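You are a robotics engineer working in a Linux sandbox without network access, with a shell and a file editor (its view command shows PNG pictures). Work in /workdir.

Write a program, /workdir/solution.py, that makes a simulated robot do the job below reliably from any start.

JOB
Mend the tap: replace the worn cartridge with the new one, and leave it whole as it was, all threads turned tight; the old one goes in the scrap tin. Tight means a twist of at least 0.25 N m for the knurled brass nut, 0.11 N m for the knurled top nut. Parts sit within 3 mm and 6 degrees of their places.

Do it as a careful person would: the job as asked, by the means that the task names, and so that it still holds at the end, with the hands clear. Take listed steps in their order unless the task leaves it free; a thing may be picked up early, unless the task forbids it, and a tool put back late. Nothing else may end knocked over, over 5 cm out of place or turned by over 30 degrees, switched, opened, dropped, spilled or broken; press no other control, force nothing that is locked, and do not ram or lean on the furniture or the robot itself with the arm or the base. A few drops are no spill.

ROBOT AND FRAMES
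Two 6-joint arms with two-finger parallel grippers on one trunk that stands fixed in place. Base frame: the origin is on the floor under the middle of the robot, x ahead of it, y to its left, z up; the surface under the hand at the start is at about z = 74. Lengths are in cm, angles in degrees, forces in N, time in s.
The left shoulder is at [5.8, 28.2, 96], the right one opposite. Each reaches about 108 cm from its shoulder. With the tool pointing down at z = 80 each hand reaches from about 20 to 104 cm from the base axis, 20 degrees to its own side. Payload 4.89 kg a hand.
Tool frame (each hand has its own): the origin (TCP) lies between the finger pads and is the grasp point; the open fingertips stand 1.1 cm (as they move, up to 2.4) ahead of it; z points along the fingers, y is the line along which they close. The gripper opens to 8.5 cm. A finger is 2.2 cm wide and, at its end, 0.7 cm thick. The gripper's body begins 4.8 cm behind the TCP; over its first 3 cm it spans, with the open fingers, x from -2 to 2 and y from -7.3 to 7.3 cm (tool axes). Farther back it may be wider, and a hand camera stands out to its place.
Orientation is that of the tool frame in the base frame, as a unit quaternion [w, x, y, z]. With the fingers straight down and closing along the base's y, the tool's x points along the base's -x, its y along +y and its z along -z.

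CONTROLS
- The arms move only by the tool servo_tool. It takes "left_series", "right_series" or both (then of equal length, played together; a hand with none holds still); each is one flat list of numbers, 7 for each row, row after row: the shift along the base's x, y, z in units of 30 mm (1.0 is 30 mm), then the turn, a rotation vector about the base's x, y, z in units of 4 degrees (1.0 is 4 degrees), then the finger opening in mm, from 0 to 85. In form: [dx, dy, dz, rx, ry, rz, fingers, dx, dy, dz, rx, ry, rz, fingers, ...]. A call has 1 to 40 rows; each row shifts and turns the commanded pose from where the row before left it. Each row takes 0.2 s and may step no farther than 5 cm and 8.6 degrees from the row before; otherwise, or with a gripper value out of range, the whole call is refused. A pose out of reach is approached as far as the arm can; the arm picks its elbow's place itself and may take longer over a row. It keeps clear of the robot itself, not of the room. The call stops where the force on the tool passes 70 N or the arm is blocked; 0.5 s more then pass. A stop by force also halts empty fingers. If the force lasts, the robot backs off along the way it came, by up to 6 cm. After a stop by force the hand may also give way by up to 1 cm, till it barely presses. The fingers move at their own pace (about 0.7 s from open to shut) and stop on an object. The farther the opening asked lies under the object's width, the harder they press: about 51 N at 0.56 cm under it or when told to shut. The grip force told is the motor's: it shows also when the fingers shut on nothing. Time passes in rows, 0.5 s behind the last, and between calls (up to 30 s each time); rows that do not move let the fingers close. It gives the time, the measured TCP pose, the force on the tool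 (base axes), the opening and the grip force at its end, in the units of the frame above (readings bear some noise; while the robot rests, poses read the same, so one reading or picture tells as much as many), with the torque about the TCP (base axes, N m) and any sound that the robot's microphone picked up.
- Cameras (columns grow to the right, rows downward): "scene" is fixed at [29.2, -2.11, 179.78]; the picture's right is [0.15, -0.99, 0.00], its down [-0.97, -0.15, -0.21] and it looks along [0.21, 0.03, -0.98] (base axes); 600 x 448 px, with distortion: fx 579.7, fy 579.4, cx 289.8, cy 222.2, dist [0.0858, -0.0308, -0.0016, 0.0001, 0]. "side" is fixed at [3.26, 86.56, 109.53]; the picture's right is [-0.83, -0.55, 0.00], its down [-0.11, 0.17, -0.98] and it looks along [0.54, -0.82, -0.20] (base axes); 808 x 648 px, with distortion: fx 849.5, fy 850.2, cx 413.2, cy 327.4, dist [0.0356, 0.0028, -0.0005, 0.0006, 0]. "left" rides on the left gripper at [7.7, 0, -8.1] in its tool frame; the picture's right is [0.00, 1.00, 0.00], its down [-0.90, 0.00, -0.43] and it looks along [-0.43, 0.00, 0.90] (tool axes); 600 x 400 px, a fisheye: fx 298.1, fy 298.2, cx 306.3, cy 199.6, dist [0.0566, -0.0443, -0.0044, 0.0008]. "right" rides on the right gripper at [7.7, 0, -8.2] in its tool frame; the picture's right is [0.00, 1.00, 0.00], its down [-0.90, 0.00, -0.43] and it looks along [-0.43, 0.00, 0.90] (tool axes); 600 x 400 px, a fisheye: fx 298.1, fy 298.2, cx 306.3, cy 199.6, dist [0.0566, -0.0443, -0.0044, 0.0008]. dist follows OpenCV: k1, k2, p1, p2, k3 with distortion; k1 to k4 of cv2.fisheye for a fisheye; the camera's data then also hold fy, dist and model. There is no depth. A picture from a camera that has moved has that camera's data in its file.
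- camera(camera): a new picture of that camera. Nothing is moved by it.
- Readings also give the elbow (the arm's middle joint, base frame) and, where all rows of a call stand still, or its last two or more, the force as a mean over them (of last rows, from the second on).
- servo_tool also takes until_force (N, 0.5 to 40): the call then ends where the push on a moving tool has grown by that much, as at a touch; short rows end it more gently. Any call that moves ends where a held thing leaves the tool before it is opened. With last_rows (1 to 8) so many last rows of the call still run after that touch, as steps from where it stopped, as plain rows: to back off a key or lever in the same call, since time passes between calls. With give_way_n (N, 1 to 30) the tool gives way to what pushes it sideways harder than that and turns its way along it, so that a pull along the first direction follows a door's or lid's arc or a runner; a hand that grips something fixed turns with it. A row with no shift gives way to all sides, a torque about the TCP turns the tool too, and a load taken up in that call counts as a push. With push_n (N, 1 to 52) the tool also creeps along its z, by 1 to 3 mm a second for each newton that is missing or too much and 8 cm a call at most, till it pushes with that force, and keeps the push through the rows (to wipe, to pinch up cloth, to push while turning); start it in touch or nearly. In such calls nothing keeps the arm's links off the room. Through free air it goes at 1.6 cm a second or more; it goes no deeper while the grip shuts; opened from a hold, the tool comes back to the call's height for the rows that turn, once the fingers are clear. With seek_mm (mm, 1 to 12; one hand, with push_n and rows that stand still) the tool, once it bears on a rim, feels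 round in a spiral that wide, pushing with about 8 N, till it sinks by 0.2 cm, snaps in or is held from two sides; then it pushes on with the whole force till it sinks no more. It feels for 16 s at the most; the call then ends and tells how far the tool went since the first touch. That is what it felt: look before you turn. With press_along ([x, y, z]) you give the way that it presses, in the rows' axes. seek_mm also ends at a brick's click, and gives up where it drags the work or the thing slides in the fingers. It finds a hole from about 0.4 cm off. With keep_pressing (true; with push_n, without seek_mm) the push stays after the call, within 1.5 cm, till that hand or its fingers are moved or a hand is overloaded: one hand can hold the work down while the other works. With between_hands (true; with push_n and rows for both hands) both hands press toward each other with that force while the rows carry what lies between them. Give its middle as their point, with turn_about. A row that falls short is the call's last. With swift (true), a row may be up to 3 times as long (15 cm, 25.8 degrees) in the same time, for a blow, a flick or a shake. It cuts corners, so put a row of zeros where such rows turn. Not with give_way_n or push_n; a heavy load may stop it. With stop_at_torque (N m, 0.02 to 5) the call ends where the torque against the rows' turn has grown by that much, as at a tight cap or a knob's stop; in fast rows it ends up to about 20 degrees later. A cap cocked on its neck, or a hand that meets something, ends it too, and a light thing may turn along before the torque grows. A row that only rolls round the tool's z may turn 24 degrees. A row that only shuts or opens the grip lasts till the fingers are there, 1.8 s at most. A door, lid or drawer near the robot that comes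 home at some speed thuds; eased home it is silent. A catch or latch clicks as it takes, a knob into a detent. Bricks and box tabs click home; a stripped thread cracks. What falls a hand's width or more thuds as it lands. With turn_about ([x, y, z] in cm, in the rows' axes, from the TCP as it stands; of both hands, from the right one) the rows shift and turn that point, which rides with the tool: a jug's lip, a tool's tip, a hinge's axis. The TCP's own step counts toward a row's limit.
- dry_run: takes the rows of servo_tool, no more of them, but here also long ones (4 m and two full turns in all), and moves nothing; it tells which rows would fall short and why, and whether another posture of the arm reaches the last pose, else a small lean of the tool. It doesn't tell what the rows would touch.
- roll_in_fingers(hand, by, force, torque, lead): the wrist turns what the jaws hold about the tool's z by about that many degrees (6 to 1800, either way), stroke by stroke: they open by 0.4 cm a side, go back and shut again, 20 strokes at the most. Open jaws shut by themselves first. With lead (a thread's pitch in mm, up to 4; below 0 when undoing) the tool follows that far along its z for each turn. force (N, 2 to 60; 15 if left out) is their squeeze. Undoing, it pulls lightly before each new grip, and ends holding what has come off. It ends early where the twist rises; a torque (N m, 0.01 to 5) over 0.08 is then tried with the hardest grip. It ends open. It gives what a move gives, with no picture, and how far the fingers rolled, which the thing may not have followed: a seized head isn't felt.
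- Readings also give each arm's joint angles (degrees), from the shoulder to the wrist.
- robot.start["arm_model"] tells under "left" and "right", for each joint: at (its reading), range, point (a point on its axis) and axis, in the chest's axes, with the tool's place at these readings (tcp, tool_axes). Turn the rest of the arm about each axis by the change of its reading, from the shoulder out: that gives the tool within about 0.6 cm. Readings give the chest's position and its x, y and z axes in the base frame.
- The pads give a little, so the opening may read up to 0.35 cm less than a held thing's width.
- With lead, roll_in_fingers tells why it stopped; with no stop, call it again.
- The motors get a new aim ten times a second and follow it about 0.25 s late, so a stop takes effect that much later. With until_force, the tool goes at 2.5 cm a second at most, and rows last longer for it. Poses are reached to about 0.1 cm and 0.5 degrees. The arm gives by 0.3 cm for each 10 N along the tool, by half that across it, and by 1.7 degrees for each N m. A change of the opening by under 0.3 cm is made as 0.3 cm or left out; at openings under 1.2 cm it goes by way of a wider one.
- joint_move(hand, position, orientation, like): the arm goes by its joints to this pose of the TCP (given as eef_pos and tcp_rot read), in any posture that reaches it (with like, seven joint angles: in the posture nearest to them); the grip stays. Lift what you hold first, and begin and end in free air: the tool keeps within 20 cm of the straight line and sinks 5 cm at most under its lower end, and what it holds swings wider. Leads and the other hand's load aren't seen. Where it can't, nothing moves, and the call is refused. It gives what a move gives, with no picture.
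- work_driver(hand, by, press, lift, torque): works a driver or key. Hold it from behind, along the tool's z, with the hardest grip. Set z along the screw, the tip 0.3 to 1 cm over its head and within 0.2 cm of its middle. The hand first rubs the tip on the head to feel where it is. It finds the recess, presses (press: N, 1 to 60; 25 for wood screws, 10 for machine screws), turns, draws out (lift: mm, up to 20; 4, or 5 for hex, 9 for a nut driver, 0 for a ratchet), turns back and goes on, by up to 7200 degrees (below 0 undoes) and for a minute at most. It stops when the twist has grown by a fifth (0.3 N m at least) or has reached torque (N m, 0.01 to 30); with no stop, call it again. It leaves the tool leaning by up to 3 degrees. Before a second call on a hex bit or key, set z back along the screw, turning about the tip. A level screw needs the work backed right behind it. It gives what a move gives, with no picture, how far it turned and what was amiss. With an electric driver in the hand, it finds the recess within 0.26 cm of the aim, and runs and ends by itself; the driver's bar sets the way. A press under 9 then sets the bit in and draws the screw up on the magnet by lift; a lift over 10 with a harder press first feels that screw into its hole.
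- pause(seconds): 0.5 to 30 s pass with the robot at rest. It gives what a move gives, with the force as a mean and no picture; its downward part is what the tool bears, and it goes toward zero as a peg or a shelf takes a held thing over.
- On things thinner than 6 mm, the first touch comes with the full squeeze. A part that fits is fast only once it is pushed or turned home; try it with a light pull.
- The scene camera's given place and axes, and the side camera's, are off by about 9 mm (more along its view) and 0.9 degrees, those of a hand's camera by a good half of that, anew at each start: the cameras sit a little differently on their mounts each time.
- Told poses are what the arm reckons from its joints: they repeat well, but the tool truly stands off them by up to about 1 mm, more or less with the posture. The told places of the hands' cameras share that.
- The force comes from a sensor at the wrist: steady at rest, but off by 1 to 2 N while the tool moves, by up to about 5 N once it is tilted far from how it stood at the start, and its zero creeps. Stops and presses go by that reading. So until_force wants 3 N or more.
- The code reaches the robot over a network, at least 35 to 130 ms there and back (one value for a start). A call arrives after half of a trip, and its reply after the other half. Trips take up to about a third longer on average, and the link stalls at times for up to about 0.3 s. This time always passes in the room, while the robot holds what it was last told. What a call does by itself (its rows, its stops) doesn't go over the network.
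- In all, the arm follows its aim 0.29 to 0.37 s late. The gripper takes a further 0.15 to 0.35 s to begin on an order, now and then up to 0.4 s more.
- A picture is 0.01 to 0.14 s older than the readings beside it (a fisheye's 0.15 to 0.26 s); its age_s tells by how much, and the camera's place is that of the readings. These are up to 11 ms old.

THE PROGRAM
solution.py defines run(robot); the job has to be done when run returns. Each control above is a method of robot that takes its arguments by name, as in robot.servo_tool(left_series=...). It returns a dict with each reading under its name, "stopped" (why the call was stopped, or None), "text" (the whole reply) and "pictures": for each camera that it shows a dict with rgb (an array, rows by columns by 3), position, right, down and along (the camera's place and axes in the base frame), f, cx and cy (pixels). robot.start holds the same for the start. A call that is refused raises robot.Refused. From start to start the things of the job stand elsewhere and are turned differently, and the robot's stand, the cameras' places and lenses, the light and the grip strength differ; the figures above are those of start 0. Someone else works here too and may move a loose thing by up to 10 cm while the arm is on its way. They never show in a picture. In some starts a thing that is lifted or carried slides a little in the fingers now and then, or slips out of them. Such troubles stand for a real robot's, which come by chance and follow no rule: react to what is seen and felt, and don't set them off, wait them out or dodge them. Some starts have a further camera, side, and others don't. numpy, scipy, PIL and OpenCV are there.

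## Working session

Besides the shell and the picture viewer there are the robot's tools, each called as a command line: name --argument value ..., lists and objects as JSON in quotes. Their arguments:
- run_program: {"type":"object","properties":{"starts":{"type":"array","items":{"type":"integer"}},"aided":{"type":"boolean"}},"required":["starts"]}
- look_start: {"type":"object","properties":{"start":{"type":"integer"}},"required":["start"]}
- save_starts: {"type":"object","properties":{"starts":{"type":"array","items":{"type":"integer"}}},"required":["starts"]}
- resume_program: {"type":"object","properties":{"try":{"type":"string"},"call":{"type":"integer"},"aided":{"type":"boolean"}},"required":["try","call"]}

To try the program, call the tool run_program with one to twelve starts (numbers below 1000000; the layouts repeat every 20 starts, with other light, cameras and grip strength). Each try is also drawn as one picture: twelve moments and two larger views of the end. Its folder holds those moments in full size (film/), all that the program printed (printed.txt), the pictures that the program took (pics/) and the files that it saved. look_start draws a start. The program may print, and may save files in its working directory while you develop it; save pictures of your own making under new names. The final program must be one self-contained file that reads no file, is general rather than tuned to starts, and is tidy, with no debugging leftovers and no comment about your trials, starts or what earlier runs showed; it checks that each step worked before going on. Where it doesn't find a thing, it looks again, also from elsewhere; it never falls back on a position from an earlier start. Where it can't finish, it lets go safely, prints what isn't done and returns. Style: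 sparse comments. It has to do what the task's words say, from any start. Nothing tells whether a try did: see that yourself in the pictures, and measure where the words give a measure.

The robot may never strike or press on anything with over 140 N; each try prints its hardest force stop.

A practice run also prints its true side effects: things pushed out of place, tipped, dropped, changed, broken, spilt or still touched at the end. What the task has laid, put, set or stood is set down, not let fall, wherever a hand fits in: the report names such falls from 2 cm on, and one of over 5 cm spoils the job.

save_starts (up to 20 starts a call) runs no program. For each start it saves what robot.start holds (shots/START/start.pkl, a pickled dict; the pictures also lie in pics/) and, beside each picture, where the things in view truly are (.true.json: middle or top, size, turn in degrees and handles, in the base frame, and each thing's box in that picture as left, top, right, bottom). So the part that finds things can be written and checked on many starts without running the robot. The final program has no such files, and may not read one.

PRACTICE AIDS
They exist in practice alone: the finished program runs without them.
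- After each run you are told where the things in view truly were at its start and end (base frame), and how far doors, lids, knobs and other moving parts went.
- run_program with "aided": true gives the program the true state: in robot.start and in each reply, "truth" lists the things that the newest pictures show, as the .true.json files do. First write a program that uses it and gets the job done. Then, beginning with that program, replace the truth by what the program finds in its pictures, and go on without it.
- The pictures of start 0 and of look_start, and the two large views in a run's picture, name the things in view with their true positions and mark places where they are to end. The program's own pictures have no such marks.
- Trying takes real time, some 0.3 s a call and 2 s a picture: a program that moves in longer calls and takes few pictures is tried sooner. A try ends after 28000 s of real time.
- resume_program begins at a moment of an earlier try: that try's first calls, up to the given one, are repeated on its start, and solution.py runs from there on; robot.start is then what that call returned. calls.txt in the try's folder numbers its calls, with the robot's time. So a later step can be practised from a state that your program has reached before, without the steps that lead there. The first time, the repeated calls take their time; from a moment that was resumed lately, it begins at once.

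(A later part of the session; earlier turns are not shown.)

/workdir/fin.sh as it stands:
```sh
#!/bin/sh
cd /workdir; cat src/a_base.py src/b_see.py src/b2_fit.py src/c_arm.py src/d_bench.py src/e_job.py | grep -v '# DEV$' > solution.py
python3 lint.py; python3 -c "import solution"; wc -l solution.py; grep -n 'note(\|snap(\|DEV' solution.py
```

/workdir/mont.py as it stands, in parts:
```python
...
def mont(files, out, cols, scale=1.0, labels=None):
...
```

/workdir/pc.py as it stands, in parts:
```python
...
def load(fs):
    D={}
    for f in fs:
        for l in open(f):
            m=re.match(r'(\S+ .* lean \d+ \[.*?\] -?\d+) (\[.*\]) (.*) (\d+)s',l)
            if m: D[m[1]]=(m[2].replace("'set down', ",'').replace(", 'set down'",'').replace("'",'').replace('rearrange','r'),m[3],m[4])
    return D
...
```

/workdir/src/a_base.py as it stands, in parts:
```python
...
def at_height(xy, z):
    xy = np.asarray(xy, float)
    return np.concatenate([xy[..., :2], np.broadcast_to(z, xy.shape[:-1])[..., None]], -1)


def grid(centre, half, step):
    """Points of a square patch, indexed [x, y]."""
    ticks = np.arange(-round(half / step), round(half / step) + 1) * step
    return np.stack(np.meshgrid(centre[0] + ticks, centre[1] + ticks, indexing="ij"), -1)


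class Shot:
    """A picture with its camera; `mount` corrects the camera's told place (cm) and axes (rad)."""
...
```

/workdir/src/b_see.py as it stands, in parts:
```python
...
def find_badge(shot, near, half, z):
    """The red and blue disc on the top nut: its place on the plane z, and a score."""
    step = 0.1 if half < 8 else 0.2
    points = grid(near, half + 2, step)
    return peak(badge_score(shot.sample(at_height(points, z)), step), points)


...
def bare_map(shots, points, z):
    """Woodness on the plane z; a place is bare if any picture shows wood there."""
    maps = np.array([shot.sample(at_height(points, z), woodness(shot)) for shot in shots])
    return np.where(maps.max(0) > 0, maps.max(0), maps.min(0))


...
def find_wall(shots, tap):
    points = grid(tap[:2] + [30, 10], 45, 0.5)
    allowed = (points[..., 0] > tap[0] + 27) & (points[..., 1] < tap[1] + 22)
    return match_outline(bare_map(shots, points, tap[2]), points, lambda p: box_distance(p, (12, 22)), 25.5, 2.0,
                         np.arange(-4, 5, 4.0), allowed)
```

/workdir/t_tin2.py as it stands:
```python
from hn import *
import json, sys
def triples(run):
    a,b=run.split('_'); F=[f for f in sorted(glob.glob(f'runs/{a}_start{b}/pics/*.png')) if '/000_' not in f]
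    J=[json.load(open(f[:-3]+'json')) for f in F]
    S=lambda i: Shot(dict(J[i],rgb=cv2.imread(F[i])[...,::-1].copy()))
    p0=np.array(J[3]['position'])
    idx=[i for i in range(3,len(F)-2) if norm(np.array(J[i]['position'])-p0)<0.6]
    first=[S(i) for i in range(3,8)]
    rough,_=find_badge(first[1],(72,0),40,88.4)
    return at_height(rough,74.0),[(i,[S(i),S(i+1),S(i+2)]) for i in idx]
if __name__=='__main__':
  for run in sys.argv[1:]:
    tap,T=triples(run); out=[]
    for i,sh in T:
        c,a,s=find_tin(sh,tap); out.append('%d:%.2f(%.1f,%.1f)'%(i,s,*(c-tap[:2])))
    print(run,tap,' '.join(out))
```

```bash
cd /workdir; cat > t_wl.py <<'EOF'
from t_tin2 import *
import multiprocessing as mp
def one(n):
    fs=sorted(glob.glob(n+'/*overview*.pk')); P=[pk.load(f) for f in fs[:5]]
    tap=at_height(find_badge(Shot(P[1]),(72,0),40,88.4)[0],74.0)
    o='%2d %s tap %s'%(int(n.split('start')[1])%20,n[5:],tap[:2].round(0))
    for sh in ([Shot(p) for p in P],[Shot(p) for p in P[:3]],[Shot(pk.load(f)) for f in fs[8:11]]):
        if len(sh)<3: continue
        c,a,s=find_wall(sh,tap); o+=' | %s %.0f %.2f'%((c-tap[:2]).round(1),a,s)
    return o
if __name__=='__main__':
  D={}
  for d in sorted(glob.glob('runs/0*_start*')):
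    if len(glob.glob(d+'/*overview*.pk'))>=11: D.setdefault(int(d.split('start')[1])%20,{})[d.split('start')[1]]=d
  L=[d for k in sorted(D) for d in list(D[k].values())[-(4 if k==18 else 2):]]
  with mp.Pool(4) as p:
    for o in p.map(one,L): print(o)
EOF
timeout 550 python3 t_wl.py; cat > t_wl2.py <<'EOF'
from t_tin2 import *
tap,T=triples('035_418'); T=dict(T); ims=[]
for i in (31,95):
    points = grid(tap[:2] + [30, 10], 45, 0.5); m=np.uint8((bare_map(T[i],points,74)+1)*127)
    ims.append(cv2.resize(np.dstack([m[::-1,::-1]]*3),None,fx=3,fy=3,interpolation=cv2.INTER_NEAREST))
pk.mont(ims,2)
EOF
python3 t_wl2.py
```

```text
 0 026_start140 tap [58.  3.] | [30.  13.5] 0 0.50 | [29.5 13.5] 0 0.42 | [29.5 13.5] 0 0.41
 0 030_start300 tap [58.  3.] | [29.  13.5] 0 0.51 | [29.  13.5] 0 0.44 | [29.  13.5] 0 0.44
 1 026_start141 tap [83. -7.] | [29.5 14. ] 0 0.49 | [29.5 13.5] 0 0.40 | [29.5 13.5] 0 0.40
 1 030_start301 tap [82. -7.] | [30.  13.5] 0 0.51 | [30.  13.5] 0 0.42 | [29.5 13.5] 0 0.41
 2 025_start122 tap [82.  8.] | [30.  13.5] 0 0.44 | [29.  13.5] 0 0.42 | [29.  13.5] 0 0.42
 2 030_start302 tap [83.  8.] | [30. 14.] 0 0.44 | [30.  13.5] 0 0.43 | [30.  13.5] 0 0.43
 3 028_start203 tap [84.  8.] | [30. 14.] 0 0.39 | [30.  13.5] 0 0.39 | [30.  13.5] 0 0.39
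 3 030_start303 tap [82.  8.] | [29.5 13.5] 0 0.38 | [29.  13.5] 0 0.37 | [29.  13.5] 0 0.37
 4 025_start124 tap [58. -8.] | [30. 14.] 0 0.52 | [29.5 13.5] 0 0.48 | [29.5 13.5] 0 0.48
 4 030_start304 tap [57. -7.] | [29.5 14. ] 0 0.51 | [29.  13.5] 0 0.45 | [29.  13.5] 0 0.45
 5 026_start145 tap [82.  8.] | [29.  13.5] 0 0.42 | [29.5 13.5] 0 0.41 | [29.5 13. ] 0 0.41
 5 033_start305 tap [71. 14.] | [41.5  7. ] 0 0.44 | [41.5  6.5] 0 0.41 | [41.5  6.5] 0 0.41
 6 028_start226 tap [83. -2.] | [29.5 13.5] 0 0.51 | [29.  13.5] 0 0.42 | [29.  13.5] 0 0.42
 6 030_start306 tap [82. -3.] | [30.  13.5] 0 0.51 | [29.  13.5] 0 0.39 | [29.  13.5] 0 0.39
 7 024_start107 tap [83.  8.] | [29. 14.] 0 0.44 | [29.  13.5] 0 0.42 | [29.  13.5] 0 0.41
 7 030_start307 tap [83.  8.] | [30.  13.5] 0 0.44 | [29.  13.5] 0 0.41 | [29.  13.5] 0 0.42
 8 026_start148 tap [68.  7.] | [30.  14.5] 0 0.48 | [29.5 13.5] 0 0.40 | [29.5 13.5] 0 0.40
 8 034_start308 tap [68.  8.] | [29.  13.5] 0 0.44 | [29.5 13.5] 0 0.39 | [29.5 13.5] 0 0.40
 9 025_start129 tap [84.  8.] | [30.  13.5] 0 0.42 | [30.  13.5] 0 0.42 | [30.  13.5] 0 0.42
 9 034_start309 tap [83.  8.] | [29.5 13.5] 0 0.42 | [29.5 13.5] 0 0.42 | [29.5 13.5] 0 0.42
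10 026_start150 tap [73. 13.] | [30.  13.5] 0 0.49 | [30.  13.5] 0 0.45 | [30.  13.5] 0 0.45
10 034_start310 tap [73. 13.] | [30. 14.] 0 0.51 | [29.5 13.5] 0 0.46 | [29.5 13.5] 0 0.46
11 025_start111 tap [83.  3.] | [29.5 14. ] 0 0.48 | [29.5 13.5] 0 0.47 | [29.5 13.5] 0 0.48
11 034_start311 tap [83.  3.] | [29.5 13.5] 0 0.48 | [29.5 13.5] 0 0.48 | [29.5 13.5] 0 0.48
12 025_start132 tap [83.  3.] | [29.5 13.5] 0 0.32 | [29.5 13.5] 0 0.32 | [29.  13.5] 0 0.32
12 026_start152 tap [84.  3.] | [29.5 13.5] 0 0.33 | [29.5 13.5] 0 0.32 | [29.5 13.5] 0 0.32
13 023_start13 tap [78. 13.] | [29.5 14. ] 0 0.45 | [29.5 14. ] 0 0.42 | [29.5 14. ] 0 0.41
13 025_start133 tap [78. 12.] | [30. 15.] 0 0.47 | [29.5 14. ] 0 0.39 | [29.5 14. ] 0 0.40
14 018_start14 tap [72. -2.] | [30.  13.5] 0 0.48 | [29.5 13.5] 0 0.40 | [29.5 13.5] 0 0.40
14 025_start134 tap [73. -2.] | [30.  13.5] 0 0.50 | [29.5 13.5] 0 0.40 | [29.5 13.5] 0 0.41
15 018_start15 tap [78.  8.] | [29.5 13.5] 0 0.49 | [29.  13.5] 0 0.39 | [29.  13.5] 0 0.39
15 025_start135 tap [77.  8.] | [29.5 14.5] 0 0.41 | [29.  13.5] 0 0.38 | [29.5 13.5] 0 0.38
16 036_start336 tap [77.  3.] | [30.  13.5] 0 0.51 | [29.  13.5] 0 0.51 | [29.  13.5] 0 0.51
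16 036_start356 tap [78.  3.] | [30.  13.5] 0 0.50 | [30.  13.5] 0 0.49 | [30.  13.5] 0 0.50
17 019_start17 tap [73.  2.] | [30.5 13.5] 0 0.51 | [29.5 13.5] 0 0.48 | [29.5 13.5] 0 0.48
17 025_start117 tap [73.  2.] | [31.  13.5] 0 0.48 | [29.5 13.5] 0 0.45 | [29.5 13.5] 0 0.48
18 019_start18 tap [84. -7.] | [29. 14.] 0 0.29 | [29.  13.5] 0 0.29 | [29.  13.5] 0 0.29
18 026_start158 tap [82. -7.] | [30. 13.] 0 0.30 | [29. 13.] 0 0.30 | [29.5 13. ] 0 0.30
19 019_start19 tap [73. 13.] | [30. 14.] 0 0.52 | [29.5 13.5] 0 0.41 | [29.5 13.5] 0 0.41
```

View /workdir/v/m.png

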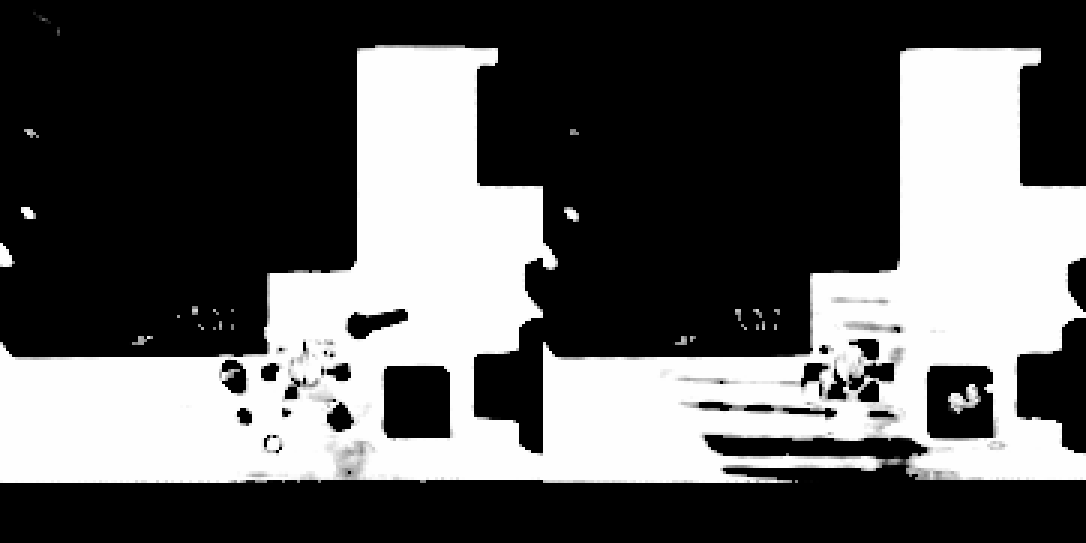

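```bash
cd /workdir; ./fin.sh; md5sum solution.py; rm -rf src_v5; cp -r src src_v5
```

```text
longest 127 []
1870 solution.py
5a5b1842fe3baac94c72e3deba7d0a60  solution.py
```

run_program --starts '[420,421,422,423,424,425,426,427,428,429,436,438]'

```text
start 420: the program ran to its end; ended at 914 s after 527 calls; force stops 0; side effects: none; picture: runs/037_start420/film.png
truly, at the start (base frame, cm): new cartridge middle [46.3, 0.2, 78.6], turned 37.0 degrees; chrome handle middle [54.8, 3.0, 86.0], turned -90.0 degrees; chrome dome middle [58.0, 3.0, 83.3], turned -90.0 degrees; knurled top nut middle [58.0, 3.0, 87.7], turned -90.0 degrees; scrap tin top [52.0, -14.5, 74.4], turned -90.0 degrees; wall lamp plug middle [74.8, 36.2, 112.2], turned -90.0 degrees; leaflet middle [63.9, 31.2, 88.3], turned -100.0 degrees; wall lamp cord middle [74.5, 29.5, 134.3]; teal mailer left back ear middle [64.1, -35.5, 74.1], turned to 0.0 degrees (shut 90.0, open 0.0); teal mailer left outer wall middle [55.6, -34.7, 74.1], turned to -0.0 degrees (shut 90.0, open 0.0); teal mailer left wall top middle [55.6, -31.4, 74.1], turned to 0.0 degrees (shut 90.0, open 0.0); teal mailer left inner wall middle [55.6, -28.2, 74.1], turned to 0.0 degrees (shut 90.0, open 0.0); teal mailer left lid wing middle [72.7, -36.6, 74.1], turned to 0.0 degrees (shut 90.0, open 0.0); teal mailer left front ear middle [47.1, -35.5, 74.1], turned to -0.0 degrees (shut 90.0, open 0.0); teal mailer back wall middle [64.2, -47.0, 74.1], turned to -0.0 degrees (shut 90.0, open 0.0); teal mailer middle [55.6, -47.0, 74.1], turned -90.0 degrees
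truly, at the end (base frame, cm): new cartridge middle [57.8, 3.0, 83.1], turned -91.0 degrees; chrome handle middle [54.8, 3.0, 86.0], turned -91.0 degrees; chrome dome middle [58.0, 3.0, 83.3], turned -90.0 degrees; knurled top nut middle [58.0, 3.0, 87.7], turned 7.0 degrees; worn cartridge middle [51.9, -14.5, 79.0], turned -75.0 degrees; scrap tin top [52.0, -14.5, 74.4], turned -90.0 degrees; scrap tin middle [52.0, -14.5, 75.4], turned -90.0 degrees; teal mailer left inner wall middle [55.6, -28.2, 74.1], turned to 0.0 degrees (shut 90.0, open 0.0); teal mailer left wall top middle [55.6, -31.4, 74.1], turned to 0.0 degrees (shut 90.0, open 0.0); teal mailer left outer wall middle [55.6, -34.7, 74.1], turned to -0.0 degrees (shut 90.0, open 0.0); teal mailer left front ear middle [47.1, -35.5, 74.1], turned to -0.0 degrees (shut 90.0, open 0.0); wall lamp plug middle [74.8, 36.2, 112.2], turned -90.0 degrees; teal mailer left back ear middle [64.1, -35.5, 74.1], turned to 0.0 degrees (shut 90.0, open 0.0)
truly, parts that move: teal mailer left back ear turns from 90 (shut) to 0 (open) degrees: 0 at the start, 0 to 0 on the way, 0 at the end; teal mailer left outer wall turns from 90 (shut) to 0 (open) degrees: -0 at the start, -0 to -0 on the way, -0 at the end; teal mailer left wall top turns from 90 (shut) to 0 (open) degrees: 0 at the start, 0 to 0 on the way, 0 at the end; teal mailer left inner wall turns from 90 (shut) to 0 (open) degrees: 0 at the start, 0 to 0 on the way, 0 at the end; teal mailer left lid wing turns from 90 (shut) to 0 (open) degrees: 0 at the start, 0 to 0 on the way, 0 at the end; teal mailer left front ear turns from 90 (shut) to 0 (open) degrees: -0 at the start, -0 to -0 on the way, -0 at the end; teal mailer back wall turns from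 90 (shut) to 0 (open) degrees: -0 at the start, -0 to -0 on the way, -0 at the end; teal mailer lid turns from 90 (shut) to 0 (open) degrees: -0 at the start, -0 to -0 on the way, -0 at the end
The tap is mended.

start 421: the program ran to its end; ended at 1039 s after 559 calls; force stops 0; side effects: none; picture: runs/037_start421/film.png
truly, at the start (base frame, cm): new cartridge middle [93.8, -7.2, 78.6], turned 68.0 degrees; chrome handle middle [79.7, -7.0, 86.0], turned -90.0 degrees; chrome dome middle [83.0, -7.0, 83.3], turned -90.0 degrees; knurled top nut middle [83.0, -7.0, 87.7], turned -90.0 degrees; scrap tin top [77.0, -24.5, 74.4], turned -90.0 degrees; leaflet middle [88.9, 22.7, 88.3], turned -94.0 degrees; teal mailer left front ear middle [72.1, -45.5, 74.1], turned to -0.0 degrees (shut 90.0, open 0.0); wall lamp plug middle [99.8, 26.2, 112.2], turned -90.0 degrees; teal mailer left inner wall middle [80.6, -38.2, 74.1], turned to 0.0 degrees (shut 90.0, open 0.0); teal mailer left wall top middle [80.6, -41.4, 74.1], turned to 0.0 degrees (shut 90.0, open 0.0); scrap tin middle [77.0, -24.5, 75.4], turned -90.0 degrees; teal mailer left outer wall middle [80.6, -44.7, 74.1], turned to -0.0 degrees (shut 90.0, open 0.0); teal mailer front wall middle [72.0, -57.0, 74.1], turned to 0.0 degrees (shut 90.0, open 0.0); teal mailer middle [80.6, -57.0, 74.1], turned -90.0 degrees; teal mailer left back ear middle [89.1, -45.5, 74.1], turned to 0.0 degrees (shut 90.0, open 0.0)
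truly, at the end (base frame, cm): new cartridge middle [82.8, -7.0, 83.1], turned -90.0 degrees; chrome handle middle [79.8, -7.0, 86.0], turned -90.0 degrees; chrome dome middle [83.0, -7.0, 83.3], turned -94.0 degrees; knurled top nut middle [83.0, -7.0, 87.7], turned -10.0 degrees; worn cartridge middle [76.7, -24.5, 79.0], turned -75.0 degrees; scrap tin top [77.0, -24.5, 74.4], turned -90.0 degrees; scrap tin middle [77.0, -24.5, 75.4], turned -90.0 degrees; teal mailer left inner wall middle [80.6, -38.2, 74.1], turned to 0.0 degrees (shut 90.0, open 0.0); teal mailer left wall top middle [80.6, -41.4, 74.1], turned to 0.0 degrees (shut 90.0, open 0.0); teal mailer left outer wall middle [80.6, -44.7, 74.1], turned to -0.0 degrees (shut 90.0, open 0.0); teal mailer left front ear middle [72.1, -45.5, 74.1], turned to -0.0 degrees (shut 90.0, open 0.0); teal mailer left back ear middle [89.1, -45.5, 74.1], turned to 0.0 degrees (shut 90.0, open 0.0)
truly, parts that move: teal mailer left front ear turns from 90 (shut) to 0 (open) degrees: -0 at the start, -0 to -0 on the way, -0 at the end; teal mailer left inner wall turns from 90 (shut) to 0 (open) degrees: 0 at the start, 0 to 0 on the way, 0 at the end; teal mailer left wall top turns from 90 (shut) to 0 (open) degrees: 0 at the start, 0 to 0 on the way, 0 at the end; teal mailer left outer wall turns from 90 (shut) to 0 (open) degrees: -0 at the start, -0 to -0 on the way, -0 at the end; teal mailer front wall turns from 90 (shut) to 0 (open) degrees: 0 at the start, 0 to 0 on the way, 0 at the end; teal mailer left back ear turns from 90 (shut) to 0 (open) degrees: 0 at the start, 0 to 0 on the way, 0 at the end; teal mailer left lid wing turns from 90 (shut) to 0 (open) degrees: 0 at the start, 0 to 0 on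 the way, 0 at the end; teal mailer back wall turns from 90 (shut) to 0 (open) degrees: -0 at the start, -0 to -0 on the way, -0 at the end
trying again: it slipped out of the fingers
The tap is mended.

start 422: the program ran to its end; ended at 960 s after 520 calls; force stops 0; side effects: none; picture: runs/037_start422/film.png
truly, at the start (base frame, cm): new cartridge middle [93.5, 3.4, 78.6], turned 89.0 degrees; chrome handle middle [79.7, 8.0, 86.0], turned -90.0 degrees; chrome dome middle [83.0, 8.0, 83.3], turned -90.0 degrees; knurled top nut middle [83.0, 8.0, 87.7], turned -90.0 degrees; scrap tin top [77.0, -9.5, 74.4], turned -90.0 degrees; leaflet middle [89.1, 39.3, 88.3], turned -94.0 degrees; teal mailer left front ear middle [72.1, -30.5, 74.1], turned to -0.0 degrees (shut 90.0, open 0.0); wall lamp plug middle [99.7, 41.2, 112.2], turned -90.0 degrees
truly, at the end (base frame, cm): new cartridge middle [82.9, 8.1, 83.1], turned -90.0 degrees; chrome handle middle [79.8, 8.0, 86.0], turned -91.0 degrees; chrome dome middle [83.0, 8.0, 83.3], turned -91.0 degrees; knurled top nut middle [83.0, 8.0, 87.7], turned -95.0 degrees; worn cartridge middle [75.9, -9.6, 79.0], turned -75.0 degrees; scrap tin top [77.0, -9.5, 74.4], turned -90.0 degrees; scrap tin middle [77.0, -9.5, 75.4], turned -90.0 degrees; teal mailer left inner wall middle [80.6, -23.2, 74.1], turned to 0.0 degrees (shut 90.0, open 0.0); teal mailer left wall top middle [80.6, -26.4, 74.1], turned to 0.0 degrees (shut 90.0, open 0.0); teal mailer left outer wall middle [80.6, -29.7, 74.1], turned to -0.0 degrees (shut 90.0, open 0.0); teal mailer left front ear middle [72.1, -30.5, 74.1], turned to -0.0 degrees (shut 90.0, open 0.0); teal mailer left back ear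 middle [89.1, -30.5, 74.1], turned to 0.0 degrees (shut 90.0, open 0.0)
truly, parts that move: teal mailer left front ear turns from 90 (shut) to 0 (open) degrees: -0 at the start, -0 to -0 on the way, -0 at the end; teal mailer left inner wall turns from 90 (shut) to 0 (open) degrees: 0 at the start, 0 to 0 on the way, 0 at the end; teal mailer left wall top turns from 90 (shut) to 0 (open) degrees: 0 at the start, 0 to 0 on the way, 0 at the end; teal mailer left outer wall turns from 90 (shut) to 0 (open) degrees: -0 at the start, -0 to -0 on the way, -0 at the end; teal mailer left back ear turns from 90 (shut) to 0 (open) degrees: 0 at the start, 0 to 0 on the way, 0 at the end; teal mailer left lid wing turns from 90 (shut) to 0 (open) degrees: 0 at the start, 0 to 0 on the way, 0 at the end; teal mailer front wall turns from 90 (shut) to 0 (open) degrees: 0 at the start, 0 to 0 on the way, 0 at the end
The tap is mended.

start 423: the program ran to its end; ended at 1005 s after 555 calls; force stops 0; side effects: none; picture: runs/037_start423/film.png
truly, at the start (base frame, cm): new cartridge middle [72.2, 15.6, 78.6], turned 98.0 degrees; chrome handle middle [79.8, 8.0, 86.0], turned -90.0 degrees; chrome dome middle [83.0, 8.0, 83.3], turned -90.0 degrees; knurled top nut middle [83.0, 8.0, 87.7], turned -90.0 degrees; scrap tin top [77.0, -9.5, 74.4], turned -90.0 degrees; teal mailer left front ear middle [72.1, -30.5, 74.1], turned to -0.0 degrees (shut 90.0, open 0.0); teal mailer left inner wall middle [80.6, -23.2, 74.1], turned to 0.0 degrees (shut 90.0, open 0.0); teal mailer left wall top middle [80.6, -26.4, 74.1], turned to 0.0 degrees (shut 90.0, open 0.0); teal mailer left outer wall middle [80.6, -29.7, 74.1], turned to -0.0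 degrees (shut 90.0, open 0.0); scrap tin middle [77.0, -9.5, 75.4], turned -90.0 degrees; teal mailer front wall middle [72.0, -42.0, 74.1], turned to 0.0 degrees (shut 90.0, open 0.0); teal mailer middle [80.6, -42.0, 74.1], turned -90.0 degrees; teal mailer left back ear middle [89.1, -30.5, 74.1], turned to 0.0 degrees (shut 90.0, open 0.0); leaflet middle [91.7, 38.4, 88.3], turned -92.0 degrees
truly, at the end (base frame, cm): new cartridge middle [82.8, 7.9, 83.1], turned -91.0 degrees; chrome handle middle [79.8, 8.0, 86.0], turned -91.0 degrees; chrome dome middle [83.0, 8.0, 83.3], turned -68.0 degrees; knurled top nut middle [83.0, 8.0, 87.7], turned 144.0 degrees; worn cartridge middle [75.9, -9.6, 79.0], turned -74.0 degrees; scrap tin top [77.0, -9.5, 74.4], turned -90.0 degrees; scrap tin middle [77.0, -9.5, 75.4], turned -90.0 degrees; teal mailer left inner wall middle [80.6, -23.2, 74.1], turned to 0.0 degrees (shut 90.0, open 0.0); teal mailer left wall top middle [80.6, -26.4, 74.1], turned to 0.0 degrees (shut 90.0, open 0.0); teal mailer left outer wall middle [80.6, -29.7, 74.1], turned to -0.0 degrees (shut 90.0, open 0.0); teal mailer left front ear middle [72.1, -30.5, 74.1], turned to -0.0 degrees (shut 90.0, open 0.0); teal mailer left back ear middle [89.1, -30.5, 74.1], turned to 0.0 degrees (shut 90.0, open 0.0)
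truly, parts that move: teal mailer left front ear turns from 90 (shut) to 0 (open) degrees: -0 at the start, -0 to -0 on the way, -0 at the end; teal mailer left inner wall turns from 90 (shut) to 0 (open) degrees: 0 at the start, 0 to 0 on the way, 0 at the end; teal mailer left wall top turns from 90 (shut) to 0 (open) degrees: 0 at the start, 0 to 0 on the way, 0 at the end; teal mailer left outer wall turns from 90 (shut) to 0 (open) degrees: -0 at the start, -0 to -0 on the way, -0 at the end; teal mailer front wall turns from 90 (shut) to 0 (open) degrees: 0 at the start, 0 to 0 on the way, 0 at the end; teal mailer left back ear turns from 90 (shut) to 0 (open) degrees: 0 at the start, 0 to 0 on the way, 0 at the end; teal mailer left lid wing turns from 90 (shut) to 0 (open) degrees: 0 at the start, 0 to 0 on the way, 0 at the end
trying again: the dome is not where it was
The tap is mended.

start 424: the program ran to its end; ended at 858 s after 511 calls; force stops 0; side effects: none; picture: runs/037_start424/film.png
truly, at the start (base frame, cm): new cartridge middle [48.4, 8.3, 78.6], turned -164.0 degrees; chrome handle middle [54.7, -7.0, 86.0], turned -90.0 degrees; chrome dome middle [58.0, -7.0, 83.3], turned -90.0 degrees; knurled top nut middle [58.0, -7.0, 87.7], turned -90.0 degrees; scrap tin top [46.9, -9.4, 74.4], turned 97.0 degrees; leaflet middle [63.7, 23.7, 88.3], turned -102.0 degrees; wall lamp plug middle [74.8, 26.2, 112.2], turned -90.0 degrees; teal mailer left inner wall middle [55.6, -38.2, 74.1], turned to 0.0 degrees (shut 90.0, open 0.0); teal mailer left wall top middle [55.6, -41.4, 74.1], turned to 0.0 degrees (shut 90.0, open 0.0); teal mailer left outer wall middle [55.6, -44.7, 74.1], turned to -0.0 degrees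 (shut 90.0, open 0.0); teal mailer left back ear middle [64.1, -45.5, 74.1], turned to 0.0 degrees (shut 90.0, open 0.0); teal mailer left front ear middle [47.1, -45.5, 74.1], turned to -0.0 degrees (shut 90.0, open 0.0); teal mailer left lid wing middle [72.7, -46.6, 74.1], turned to 0.0 degrees (shut 90.0, open 0.0); teal mailer middle [55.6, -57.0, 74.1], turned -90.0 degrees; teal mailer back wall middle [64.2, -57.0, 74.1], turned to -0.0 degrees (shut 90.0, open 0.0); wall lamp cord middle [74.5, 19.5, 134.3]
truly, at the end (base frame, cm): new cartridge middle [57.9, -7.0, 83.1], turned -91.0 degrees; chrome handle middle [54.8, -7.0, 86.0], turned -91.0 degrees; chrome dome middle [58.0, -7.0, 83.3], turned -91.0 degrees; knurled top nut middle [58.0, -7.0, 87.7], turned -110.0 degrees; worn cartridge middle [46.2, -11.6, 79.0], turned -45.0 degrees; scrap tin top [46.9, -9.4, 74.4], turned 97.0 degrees; scrap tin middle [46.9, -9.4, 75.4], turned 97.0 degrees; teal mailer left inner wall middle [55.6, -38.2, 74.1], turned to 0.0 degrees (shut 90.0, open 0.0); teal mailer left wall top middle [55.6, -41.4, 74.1], turned to 0.0 degrees (shut 90.0, open 0.0); teal mailer left outer wall middle [55.6, -44.7, 74.1], turned to -0.0 degrees (shut 90.0, open 0.0); teal mailer left front ear middle [47.1, -45.5, 74.1], turned to -0.0 degrees (shut 90.0, open 0.0); teal mailer left back ear middle [64.1, -45.5, 74.1], turned to 0.0 degrees (shut 90.0, open 0.0)
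truly, parts that move: teal mailer left inner wall turns from 90 (shut) to 0 (open) degrees: 0 at the start, 0 to 0 on the way, 0 at the end; teal mailer left wall top turns from 90 (shut) to 0 (open) degrees: 0 at the start, 0 to 0 on the way, 0 at the end; teal mailer left outer wall turns from 90 (shut) to 0 (open) degrees: -0 at the start, -0 to -0 on the way, -0 at the end; teal mailer left back ear turns from 90 (shut) to 0 (open) degrees: 0 at the start, 0 to 0 on the way, 0 at the end; teal mailer left front ear turns from 90 (shut) to 0 (open) degrees: -0 at the start, -0 to -0 on the way, -0 at the end; teal mailer left lid wing turns from 90 (shut) to 0 (open) degrees: 0 at the start, 0 to 0 on the way, 0 at the end; teal mailer back wall turns from 90 (shut) to 0 (open) degrees: -0 at the start, -0 to -0 on the way, -0 at the end; teal mailer lid turns from 90 (shut) to 0 (open) degrees: -0 at the start, -0 to -0 on the way, -0 at the end
trying again: the brass nut is not in the fingers as it should be
The tap is mended.

start 425: the program ran to its end; ended at 937 s after 539 calls; force stops 0; side effects: none; picture: runs/037_start425/film.png
truly, at the start (base frame, cm): new cartridge middle [92.8, -0.7, 78.6], turned 143.0 degrees; chrome handle middle [79.7, 8.0, 86.0], turned -90.0 degrees; chrome dome middle [83.0, 8.0, 83.3], turned -90.0 degrees; knurled top nut middle [83.0, 8.0, 87.7], turned -90.0 degrees; scrap tin top [77.0, -9.5, 74.4], turned -90.0 degrees; scrap tin middle [77.0, -9.5, 75.4], turned -90.0 degrees; teal mailer left front ear middle [72.1, -30.5, 74.1], turned to -0.0 degrees (shut 90.0, open 0.0)
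truly, at the end (base frame, cm): new cartridge middle [82.9, 8.0, 83.1], turned -90.0 degrees; chrome handle middle [79.8, 8.0, 86.0], turned -90.0 degrees; chrome dome middle [83.0, 8.0, 83.3], turned -90.0 degrees; knurled top nut middle [83.0, 8.0, 87.7], turned 51.0 degrees; worn cartridge middle [76.0, -9.5, 79.0], turned -75.0 degrees; scrap tin top [77.0, -9.5, 74.4], turned -90.0 degrees; scrap tin middle [77.0, -9.5, 75.4], turned -90.0 degrees; teal mailer left inner wall middle [80.6, -23.2, 74.1], turned to 0.0 degrees (shut 90.0, open 0.0); teal mailer left wall top middle [80.6, -26.4, 74.1], turned to 0.0 degrees (shut 90.0, open 0.0); teal mailer left front ear middle [72.1, -30.5, 74.1], turned to -0.0 degrees (shut 90.0, open 0.0); teal mailer left outer wall middle [80.6, -29.7, 74.1], turned to -0.0 degrees (shut 90.0, open 0.0)
truly, parts that move: teal mailer left front ear turns from 90 (shut) to 0 (open) degrees: -0 at the start, -0 to -0 on the way, -0 at the end; teal mailer left inner wall turns from 90 (shut) to 0 (open) degrees: 0 at the start, 0 to 0 on the way, 0 at the end; teal mailer left wall top turns from 90 (shut) to 0 (open) degrees: 0 at the start, 0 to 0 on the way, 0 at the end; teal mailer left outer wall turns from 90 (shut) to 0 (open) degrees: -0 at the start, -0 to -0 on the way, -0 at the end; teal mailer left back ear turns from 90 (shut) to 0 (open) degrees: 0 at the start, 0 to 0 on the way, 0 at the end; teal mailer left lid wing turns from 90 (shut) to 0 (open) degrees: 0 at the start, 0 to 0 on the way, 0 at the end; teal mailer front wall turns from 90 (shut) to 0 (open) degrees: 0 at the start, 0 to 0 on the way, 0 at the end; teal mailer back wall turns from 90 (shut) to 0 (open) degrees: -0 at the start, -0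 to -0 on the way, -0 at the end
The tap is mended.

start 426: the program ran to its end; ended at 858 s after 498 calls; force stops 0; side effects: none; picture: runs/037_start426/film.png
truly, at the start (base frame, cm): new cartridge middle [72.0, 13.4, 78.6], turned -87.0 degrees; chrome handle middle [79.7, -2.0, 86.0], turned -90.0 degrees; chrome dome middle [83.0, -2.0, 83.3], turned -90.0 degrees; knurled top nut middle [83.0, -2.0, 87.7], turned -90.0 degrees; scrap tin top [77.0, -19.5, 74.4], turned -90.0 degrees; leaflet middle [88.4, 28.8, 88.3], turned -86.0 degrees; teal mailer left front ear middle [72.1, -40.5, 74.1], turned to -0.0 degrees (shut 90.0, open 0.0); scrap tin middle [77.0, -19.5, 75.4], turned -90.0 degrees
truly, at the end (base frame, cm): new cartridge middle [82.8, -2.0, 83.1], turned -90.0 degrees; chrome handle middle [79.8, -2.0, 86.0], turned -90.0 degrees; chrome dome middle [83.0, -2.0, 83.3], turned -91.0 degrees; knurled top nut middle [83.0, -2.0, 87.7], turned -4.0 degrees; worn cartridge middle [76.9, -19.6, 79.0], turned -75.0 degrees; scrap tin top [77.0, -19.5, 74.4], turned -90.0 degrees; scrap tin middle [77.0, -19.5, 75.4], turned -90.0 degrees; teal mailer left inner wall middle [80.6, -33.2, 74.1], turned to 0.0 degrees (shut 90.0, open 0.0); teal mailer left wall top middle [80.6, -36.4, 74.1], turned to 0.0 degrees (shut 90.0, open 0.0); teal mailer left outer wall middle [80.6, -39.7, 74.1], turned to -0.0 degrees (shut 90.0, open 0.0); teal mailer left front ear middle [72.1, -40.5, 74.1], turned to -0.0 degrees (shut 90.0, open 0.0); teal mailer left back ear middle [89.1, -40.5, 74.1], turned to 0.0 degrees (shut 90.0, open 0.0)
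truly, parts that move: teal mailer left front ear turns from 90 (shut) to 0 (open) degrees: -0 at the start, -0 to -0 on the way, -0 at the end; teal mailer left inner wall turns from 90 (shut) to 0 (open) degrees: 0 at the start, 0 to 0 on the way, 0 at the end; teal mailer left wall top turns from 90 (shut) to 0 (open) degrees: 0 at the start, 0 to 0 on the way, 0 at the end; teal mailer left outer wall turns from 90 (shut) to 0 (open) degrees: -0 at the start, -0 to -0 on the way, -0 at the end; teal mailer left back ear turns from 90 (shut) to 0 (open) degrees: 0 at the start, 0 to 0 on the way, 0 at the end; teal mailer left lid wing turns from 90 (shut) to 0 (open) degrees: 0 at the start, 0 to 0 on the way, 0 at the end; teal mailer back wall turns from 90 (shut) to 0 (open) degrees: -0 at the start, -0 to -0 on the way, -0 at the end; teal mailer lid turns from 90 (shut) to 0 (open) degrees: -0 at the start, -0 to -0 on the way, -0 at the end
The tap is mended.

start 427: the program ran to its end; ended at 1198 s after 647 calls; force stops 0; side effects: none; picture: runs/037_start427/film.png
truly, at the start (base frame, cm): new cartridge middle [72.0, 22.5, 78.6], turned -96.0 degrees; chrome handle middle [79.8, 8.0, 86.0], turned -90.0 degrees; chrome dome middle [83.0, 8.0, 83.3], turned -90.0 degrees; knurled top nut middle [83.0, 8.0, 87.7], turned -90.0 degrees; scrap tin top [77.0, -9.5, 74.4], turned -90.0 degrees; scrap tin middle [77.0, -9.5, 75.4], turned -90.0 degrees; teal mailer left front ear middle [72.1, -30.5, 74.1], turned to -0.0 degrees (shut 90.0, open 0.0); teal mailer left inner wall middle [80.6, -23.2, 74.1], turned to 0.0 degrees (shut 90.0, open 0.0); teal mailer left wall top middle [80.6, -26.4, 74.1], turned to 0.0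 degrees (shut 90.0, open 0.0); teal mailer left outer wall middle [80.6, -29.7, 74.1], turned to -0.0 degrees (shut 90.0, open 0.0); teal mailer front wall middle [72.0, -42.0, 74.1], turned to 0.0 degrees (shut 90.0, open 0.0); leaflet middle [89.8, 39.8, 88.3], turned -92.0 degrees; teal mailer left back ear middle [89.1, -30.5, 74.1], turned to 0.0 degrees (shut 90.0, open 0.0); teal mailer middle [80.6, -42.0, 74.1], turned -90.0 degrees
truly, at the end (base frame, cm): new cartridge middle [82.9, 7.9, 83.1], turned -89.0 degrees; chrome handle middle [79.8, 7.9, 86.0], turned -90.0 degrees; chrome dome middle [83.0, 8.0, 83.3], turned -90.0 degrees; knurled top nut middle [83.0, 8.0, 87.7], turned -150.0 degrees; worn cartridge middle [75.9, -9.6, 79.0], turned -75.0 degrees; scrap tin top [77.0, -9.5, 74.4], turned -90.0 degrees; scrap tin middle [77.0, -9.5, 75.4], turned -90.0 degrees; teal mailer left inner wall middle [80.6, -23.2, 74.1], turned to 0.0 degrees (shut 90.0, open 0.0); teal mailer left wall top middle [80.6, -26.4, 74.1], turned to 0.0 degrees (shut 90.0, open 0.0); teal mailer left front ear middle [72.1, -30.5, 74.1], turned to -0.0 degrees (shut 90.0, open 0.0); teal mailer left outer wall middle [80.6, -29.7, 74.1], turned to -0.0 degrees (shut 90.0, open 0.0)
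truly, parts that move: teal mailer left front ear turns from 90 (shut) to 0 (open) degrees: -0 at the start, -0 to -0 on the way, -0 at the end; teal mailer left inner wall turns from 90 (shut) to 0 (open) degrees: 0 at the start, 0 to 0 on the way, 0 at the end; teal mailer left wall top turns from 90 (shut) to 0 (open) degrees: 0 at the start, 0 to 0 on the way, 0 at the end; teal mailer left outer wall turns from 90 (shut) to 0 (open) degrees: -0 at the start, -0 to -0 on the way, -0 at the end; teal mailer front wall turns from 90 (shut) to 0 (open) degrees: 0 at the start, 0 to 0 on the way, 0 at the end; teal mailer left back ear turns from 90 (shut) to 0 (open) degrees: 0 at the start, 0 to 0 on the way, 0 at the end; teal mailer left lid wing turns from 90 (shut) to 0 (open) degrees: 0 at the start, 0 to 0 on the way, 0 at the end; teal mailer back wall turns from 90 (shut) to 0 (open) degrees: -0 at the start, -0 to -0 on the way, -0 at the end
trying again: it slipped out of the fingers
trying again: the fingers met something on the way to a part
trying again: the fingers met something on the way to a part
trying again: the fingers met something on the way to a part
trying again: the fingers met something on the way to a part
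The tap is mended.

start 428: the program ran to its end; ended at 901 s after 506 calls; force stops 0; side effects: none; picture: runs/037_start428/film.png
truly, at the start (base frame, cm): new cartridge middle [59.9, 14.5, 78.6], turned 65.0 degrees; chrome handle middle [64.8, 8.0, 86.0], turned -90.0 degrees; chrome dome middle [68.0, 8.0, 83.3], turned -90.0 degrees; knurled top nut middle [68.0, 8.0, 87.7], turned -90.0 degrees; scrap tin top [62.0, -9.5, 74.4], turned -90.0 degrees; wall lamp plug middle [84.8, 41.2, 112.2], turned -90.0 degrees; leaflet middle [76.7, 39.8, 88.3], turned -92.0 degrees; scrap tin middle [62.0, -9.5, 75.4], turned -90.0 degrees; wall lamp cord middle [84.5, 34.5, 134.3]; teal mailer left inner wall middle [65.6, -23.2, 74.1], turned to 0.0 degrees (shut 90.0, open 0.0); teal mailer left front ear middle [57.1, -30.5, 74.1], turned to -0.0 degrees (shut 90.0, open 0.0); teal mailer left wall top middle [65.6, -26.4, 74.1], turned to 0.0 degrees (shut 90.0, open 0.0); teal mailer left outer wall middle [65.6, -29.7, 74.1], turned to -0.0 degrees (shut 90.0, open 0.0); teal mailer left back ear middle [74.1, -30.5, 74.1], turned to 0.0 degrees (shut 90.0, open 0.0); teal mailer front wall middle [57.0, -42.0, 74.1], turned to 0.0 degrees (shut 90.0, open 0.0); teal mailer middle [65.6, -42.0, 74.1], turned -90.0 degrees
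truly, at the end (base frame, cm): new cartridge middle [67.9, 8.0, 83.1], turned -91.0 degrees; chrome handle middle [64.8, 8.1, 86.0], turned -91.0 degrees; chrome dome middle [68.0, 8.0, 83.3], turned -90.0 degrees; knurled top nut middle [68.0, 8.0, 87.7], turned 11.0 degrees; worn cartridge middle [61.9, -9.6, 79.0], turned -75.0 degrees; scrap tin top [62.0, -9.5, 74.4], turned -90.0 degrees; scrap tin middle [62.0, -9.5, 75.4], turned -90.0 degrees; teal mailer left inner wall middle [65.6, -23.2, 74.1], turned to 0.0 degrees (shut 90.0, open 0.0); teal mailer left wall top middle [65.6, -26.4, 74.1], turned to 0.0 degrees (shut 90.0, open 0.0); teal mailer left front ear middle [57.1, -30.5, 74.1], turned to -0.0 degrees (shut 90.0, open 0.0); teal mailer left outer wall middle [65.6, -29.7, 74.1], turned to -0.0 degrees (shut 90.0, open 0.0)
truly, parts that move: teal mailer left inner wall turns from 90 (shut) to 0 (open) degrees: 0 at the start, 0 to 0 on the way, 0 at the end; teal mailer left front ear turns from 90 (shut) to 0 (open) degrees: -0 at the start, -0 to -0 on the way, -0 at the end; teal mailer left wall top turns from 90 (shut) to 0 (open) degrees: 0 at the start, 0 to 0 on the way, 0 at the end; teal mailer left outer wall turns from 90 (shut) to 0 (open) degrees: -0 at the start, -0 to -0 on the way, -0 at the end; teal mailer left back ear turns from 90 (shut) to 0 (open) degrees: 0 at the start, 0 to 0 on the way, 0 at the end; teal mailer front wall turns from 90 (shut) to 0 (open) degrees: 0 at the start, 0 to 0 on the way, 0 at the end; teal mailer left lid wing turns from 90 (shut) to 0 (open) degrees: 0 at the start, 0 to 0 on the way, 0 at the end; teal mailer lid turns from 90 (shut) to 0 (open) degrees: -0 at the start, -0 to -0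 on the way, -0 at the end
The tap is mended.

start 429: the program ran to its end; ended at 885 s after 510 calls; force stops 0; side effects: none; picture: runs/037_start429/film.png
truly, at the start (base frame, cm): new cartridge middle [76.1, 15.1, 78.6], turned 72.0 degrees; chrome handle middle [79.8, 8.0, 86.0], turned -90.0 degrees; chrome dome middle [83.0, 8.0, 83.3], turned -90.0 degrees; knurled top nut middle [83.0, 8.0, 87.7], turned -90.0 degrees; scrap tin top [77.0, -9.5, 74.4], turned -90.0 degrees; teal mailer left front ear middle [72.1, -30.5, 74.1], turned to -0.0 degrees (shut 90.0, open 0.0); scrap tin middle [77.0, -9.5, 75.4], turned -90.0 degrees; teal mailer left inner wall middle [80.6, -23.2, 74.1], turned to 0.0 degrees (shut 90.0, open 0.0); teal mailer left wall top middle [80.6, -26.4, 74.1], turned to 0.0 degrees (shut 90.0, open 0.0); teal mailer left outer wall middle [80.6, -29.7, 74.1], turned to -0.0 degrees (shut 90.0, open 0.0)
truly, at the end (base frame, cm): new cartridge middle [82.8, 7.9, 83.1], turned -91.0 degrees; chrome handle middle [79.8, 8.0, 86.0], turned -91.0 degrees; chrome dome middle [83.0, 8.0, 83.3], turned -91.0 degrees; knurled top nut middle [83.0, 8.0, 87.7], turned -66.0 degrees; worn cartridge middle [75.9, -9.5, 79.0], turned -75.0 degrees; scrap tin top [77.0, -9.5, 74.4], turned -90.0 degrees; scrap tin middle [77.0, -9.5, 75.4], turned -90.0 degrees; teal mailer left inner wall middle [80.6, -23.2, 74.1], turned to 0.0 degrees (shut 90.0, open 0.0); teal mailer left wall top middle [80.6, -26.4, 74.1], turned to 0.0 degrees (shut 90.0, open 0.0); teal mailer left outer wall middle [80.6, -29.7, 74.1], turned to -0.0 degrees (shut 90.0, open 0.0); teal mailer left front ear middle [72.1, -30.5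, 74.1], turned to -0.0 degrees (shut 90.0, open 0.0)
truly, parts that move: teal mailer left front ear turns from 90 (shut) to 0 (open) degrees: -0 at the start, -0 to -0 on the way, -0 at the end; teal mailer left inner wall turns from 90 (shut) to 0 (open) degrees: 0 at the start, 0 to 0 on the way, 0 at the end; teal mailer left wall top turns from 90 (shut) to 0 (open) degrees: 0 at the start, 0 to 0 on the way, 0 at the end; teal mailer left outer wall turns from 90 (shut) to 0 (open) degrees: -0 at the start, -0 to -0 on the way, -0 at the end; teal mailer left back ear turns from 90 (shut) to 0 (open) degrees: 0 at the start, 0 to 0 on the way, 0 at the end; teal mailer left lid wing turns from 90 (shut) to 0 (open) degrees: 0 at the start, 0 to 0 on the way, 0 at the end; teal mailer front wall turns from 90 (shut) to 0 (open) degrees: 0 at the start, 0 to 0 on the way, 0 at the end; teal mailer back wall turns from 90 (shut) to 0 (open) degrees: -0 at the start, -0 to -0 on the way, -0 at the end
The tap is mended.

start 436: the program ran to its end; ended at 965 s after 548 calls; force stops 0; side effects: none; picture: runs/037_start436/film.png
truly, at the start (base frame, cm): new cartridge middle [69.8, 5.5, 78.6], turned 42.0 degrees; chrome handle middle [74.7, 3.0, 86.0], turned -90.0 degrees; chrome dome middle [78.0, 3.0, 83.3], turned -90.0 degrees; knurled top nut middle [78.0, 3.0, 87.7], turned -90.0 degrees; scrap tin top [72.0, -14.5, 74.4], turned -90.0 degrees; scrap tin middle [72.0, -14.5, 75.4], turned -90.0 degrees; teal mailer left front ear middle [67.1, -35.5, 74.1], turned to -0.0 degrees (shut 90.0, open 0.0); teal mailer left inner wall middle [75.6, -28.2, 74.1], turned to 0.0 degrees (shut 90.0, open 0.0); leaflet middle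 [81.8, 33.4, 88.3], turned -104.0 degrees; teal mailer left wall top middle [75.6, -31.4, 74.1], turned to 0.0 degrees (shut 90.0, open 0.0); teal mailer left outer wall middle [75.6, -34.7, 74.1], turned to -0.0 degrees (shut 90.0, open 0.0); wall lamp plug middle [94.7, 36.2, 112.2], turned -90.0 degrees
truly, at the end (base frame, cm): new cartridge middle [77.9, 3.1, 83.1], turned -91.0 degrees; chrome handle middle [74.8, 3.0, 86.0], turned -91.0 degrees; chrome dome middle [78.0, 3.0, 83.3], turned -90.0 degrees; knurled top nut middle [78.0, 3.0, 87.7], turned 113.0 degrees; worn cartridge middle [71.8, -14.5, 79.0], turned -75.0 degrees; scrap tin top [72.0, -14.5, 74.4], turned -90.0 degrees; scrap tin middle [72.0, -14.5, 75.4], turned -90.0 degrees; teal mailer left inner wall middle [75.6, -28.2, 74.1], turned to 0.0 degrees (shut 90.0, open 0.0); teal mailer left wall top middle [75.6, -31.4, 74.1], turned to 0.0 degrees (shut 90.0, open 0.0); teal mailer left outer wall middle [75.6, -34.7, 74.1], turned to -0.0 degrees (shut 90.0, open 0.0); teal mailer left front ear middle [67.1, -35.5, 74.1], turned to -0.0 degrees (shut 90.0, open 0.0); teal mailer left back ear middle [84.1, -35.5, 74.1], turned to 0.0 degrees (shut 90.0, open 0.0)
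truly, parts that move: teal mailer left front ear turns from 90 (shut) to 0 (open) degrees: -0 at the start, -0 to -0 on the way, -0 at the end; teal mailer left inner wall turns from 90 (shut) to 0 (open) degrees: 0 at the start, 0 to 0 on the way, 0 at the end; teal mailer left wall top turns from 90 (shut) to 0 (open) degrees: 0 at the start, 0 to 0 on the way, 0 at the end; teal mailer left outer wall turns from 90 (shut) to 0 (open) degrees: -0 at the start, -0 to -0 on the way, -0 at the end; teal mailer left back ear turns from 90 (shut) to 0 (open) degrees: 0 at the start, 0 to 0 on the way, 0 at the end; teal mailer left lid wing turns from 90 (shut) to 0 (open) degrees: 0 at the start, 0 to 0 on the way, 0 at the end; teal mailer back wall turns from 90 (shut) to 0 (open) degrees: -0 at the start, -0 to -0 on the way, -0 at the end; teal mailer lid turns from 90 (shut) to 0 (open) degrees: -0 at the start, -0 to -0 on the way, -0 at the end
The tap is mended.

start 438: the program ran to its end; ended at 860 s after 513 calls; force stops 0; side effects: none; picture: runs/037_start438/film.png
truly, at the start (base frame, cm): new cartridge middle [75.0, -12.5, 78.6], turned -153.0 degrees; chrome handle middle [79.7, -7.0, 86.0], turned -90.0 degrees; chrome dome middle [83.0, -7.0, 83.3], turned -90.0 degrees; knurled top nut middle [83.0, -7.0, 87.7], turned -90.0 degrees; scrap tin top [77.0, -24.5, 74.4], turned -90.0 degrees; scrap tin middle [77.0, -24.5, 75.4], turned -90.0 degrees; teal mailer left front ear middle [72.1, -45.5, 74.1], turned to -0.0 degrees (shut 90.0, open 0.0); teal mailer left inner wall middle [80.6, -38.2, 74.1], turned to 0.0 degrees (shut 90.0, open 0.0); teal mailer left wall top middle [80.6, -41.4, 74.1], turned to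 0.0 degrees (shut 90.0, open 0.0); teal mailer left outer wall middle [80.6, -44.7, 74.1], turned to -0.0 degrees (shut 90.0, open 0.0); teal mailer front wall middle [72.0, -57.0, 74.1], turned to 0.0 degrees (shut 90.0, open 0.0); teal mailer left back ear middle [89.1, -45.5, 74.1], turned to 0.0 degrees (shut 90.0, open 0.0); teal mailer middle [80.6, -57.0, 74.1], turned -90.0 degrees; leaflet middle [93.1, 20.5, 88.3], turned -90.0 degrees
truly, at the end (base frame, cm): new cartridge middle [82.9, -7.0, 83.1], turned -90.0 degrees; chrome handle middle [79.8, -7.0, 86.0], turned -90.0 degrees; chrome dome middle [83.0, -7.0, 83.3], turned -95.0 degrees; knurled top nut middle [83.0, -7.0, 87.7], turned -64.0 degrees; worn cartridge middle [76.9, -24.6, 79.0], turned -75.0 degrees; scrap tin top [77.0, -24.5, 74.4], turned -90.0 degrees; scrap tin middle [77.0, -24.5, 75.4], turned -90.0 degrees; teal mailer left inner wall middle [80.6, -38.2, 74.1], turned to 0.0 degrees (shut 90.0, open 0.0); teal mailer left wall top middle [80.6, -41.4, 74.1], turned to 0.0 degrees (shut 90.0, open 0.0); teal mailer left front ear middle [72.1, -45.5, 74.1], turned to -0.0 degrees (shut 90.0, open 0.0); teal mailer left outer wall middle [80.6, -44.7, 74.1], turned to -0.0 degrees (shut 90.0, open 0.0); teal mailer left back ear middle [89.1, -45.5, 74.1], turned to 0.0 degrees (shut 90.0, open 0.0)
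truly, parts that move: teal mailer left front ear turns from 90 (shut) to 0 (open) degrees: -0 at the start, -0 to -0 on the way, -0 at the end; teal mailer left inner wall turns from 90 (shut) to 0 (open) degrees: 0 at the start, 0 to 0 on the way, 0 at the end; teal mailer left wall top turns from 90 (shut) to 0 (open) degrees: 0 at the start, 0 to 0 on the way, 0 at the end; teal mailer left outer wall turns from 90 (shut) to 0 (open) degrees: -0 at the start, -0 to -0 on the way, -0 at the end; teal mailer front wall turns from 90 (shut) to 0 (open) degrees: 0 at the start, 0 to 0 on the way, 0 at the end; teal mailer left back ear turns from 90 (shut) to 0 (open) degrees: 0 at the start, 0 to 0 on the way, 0 at the end; teal mailer left lid wing turns from 90 (shut) to 0 (open) degrees: 0 at the start, 0 to 0 on the way, 0 at the end; teal mailer back wall turns from 90 (shut) to 0 (open) degrees: -0 at the start, -0 to -0 on the way, -0 at the end
The tap is mended.
```

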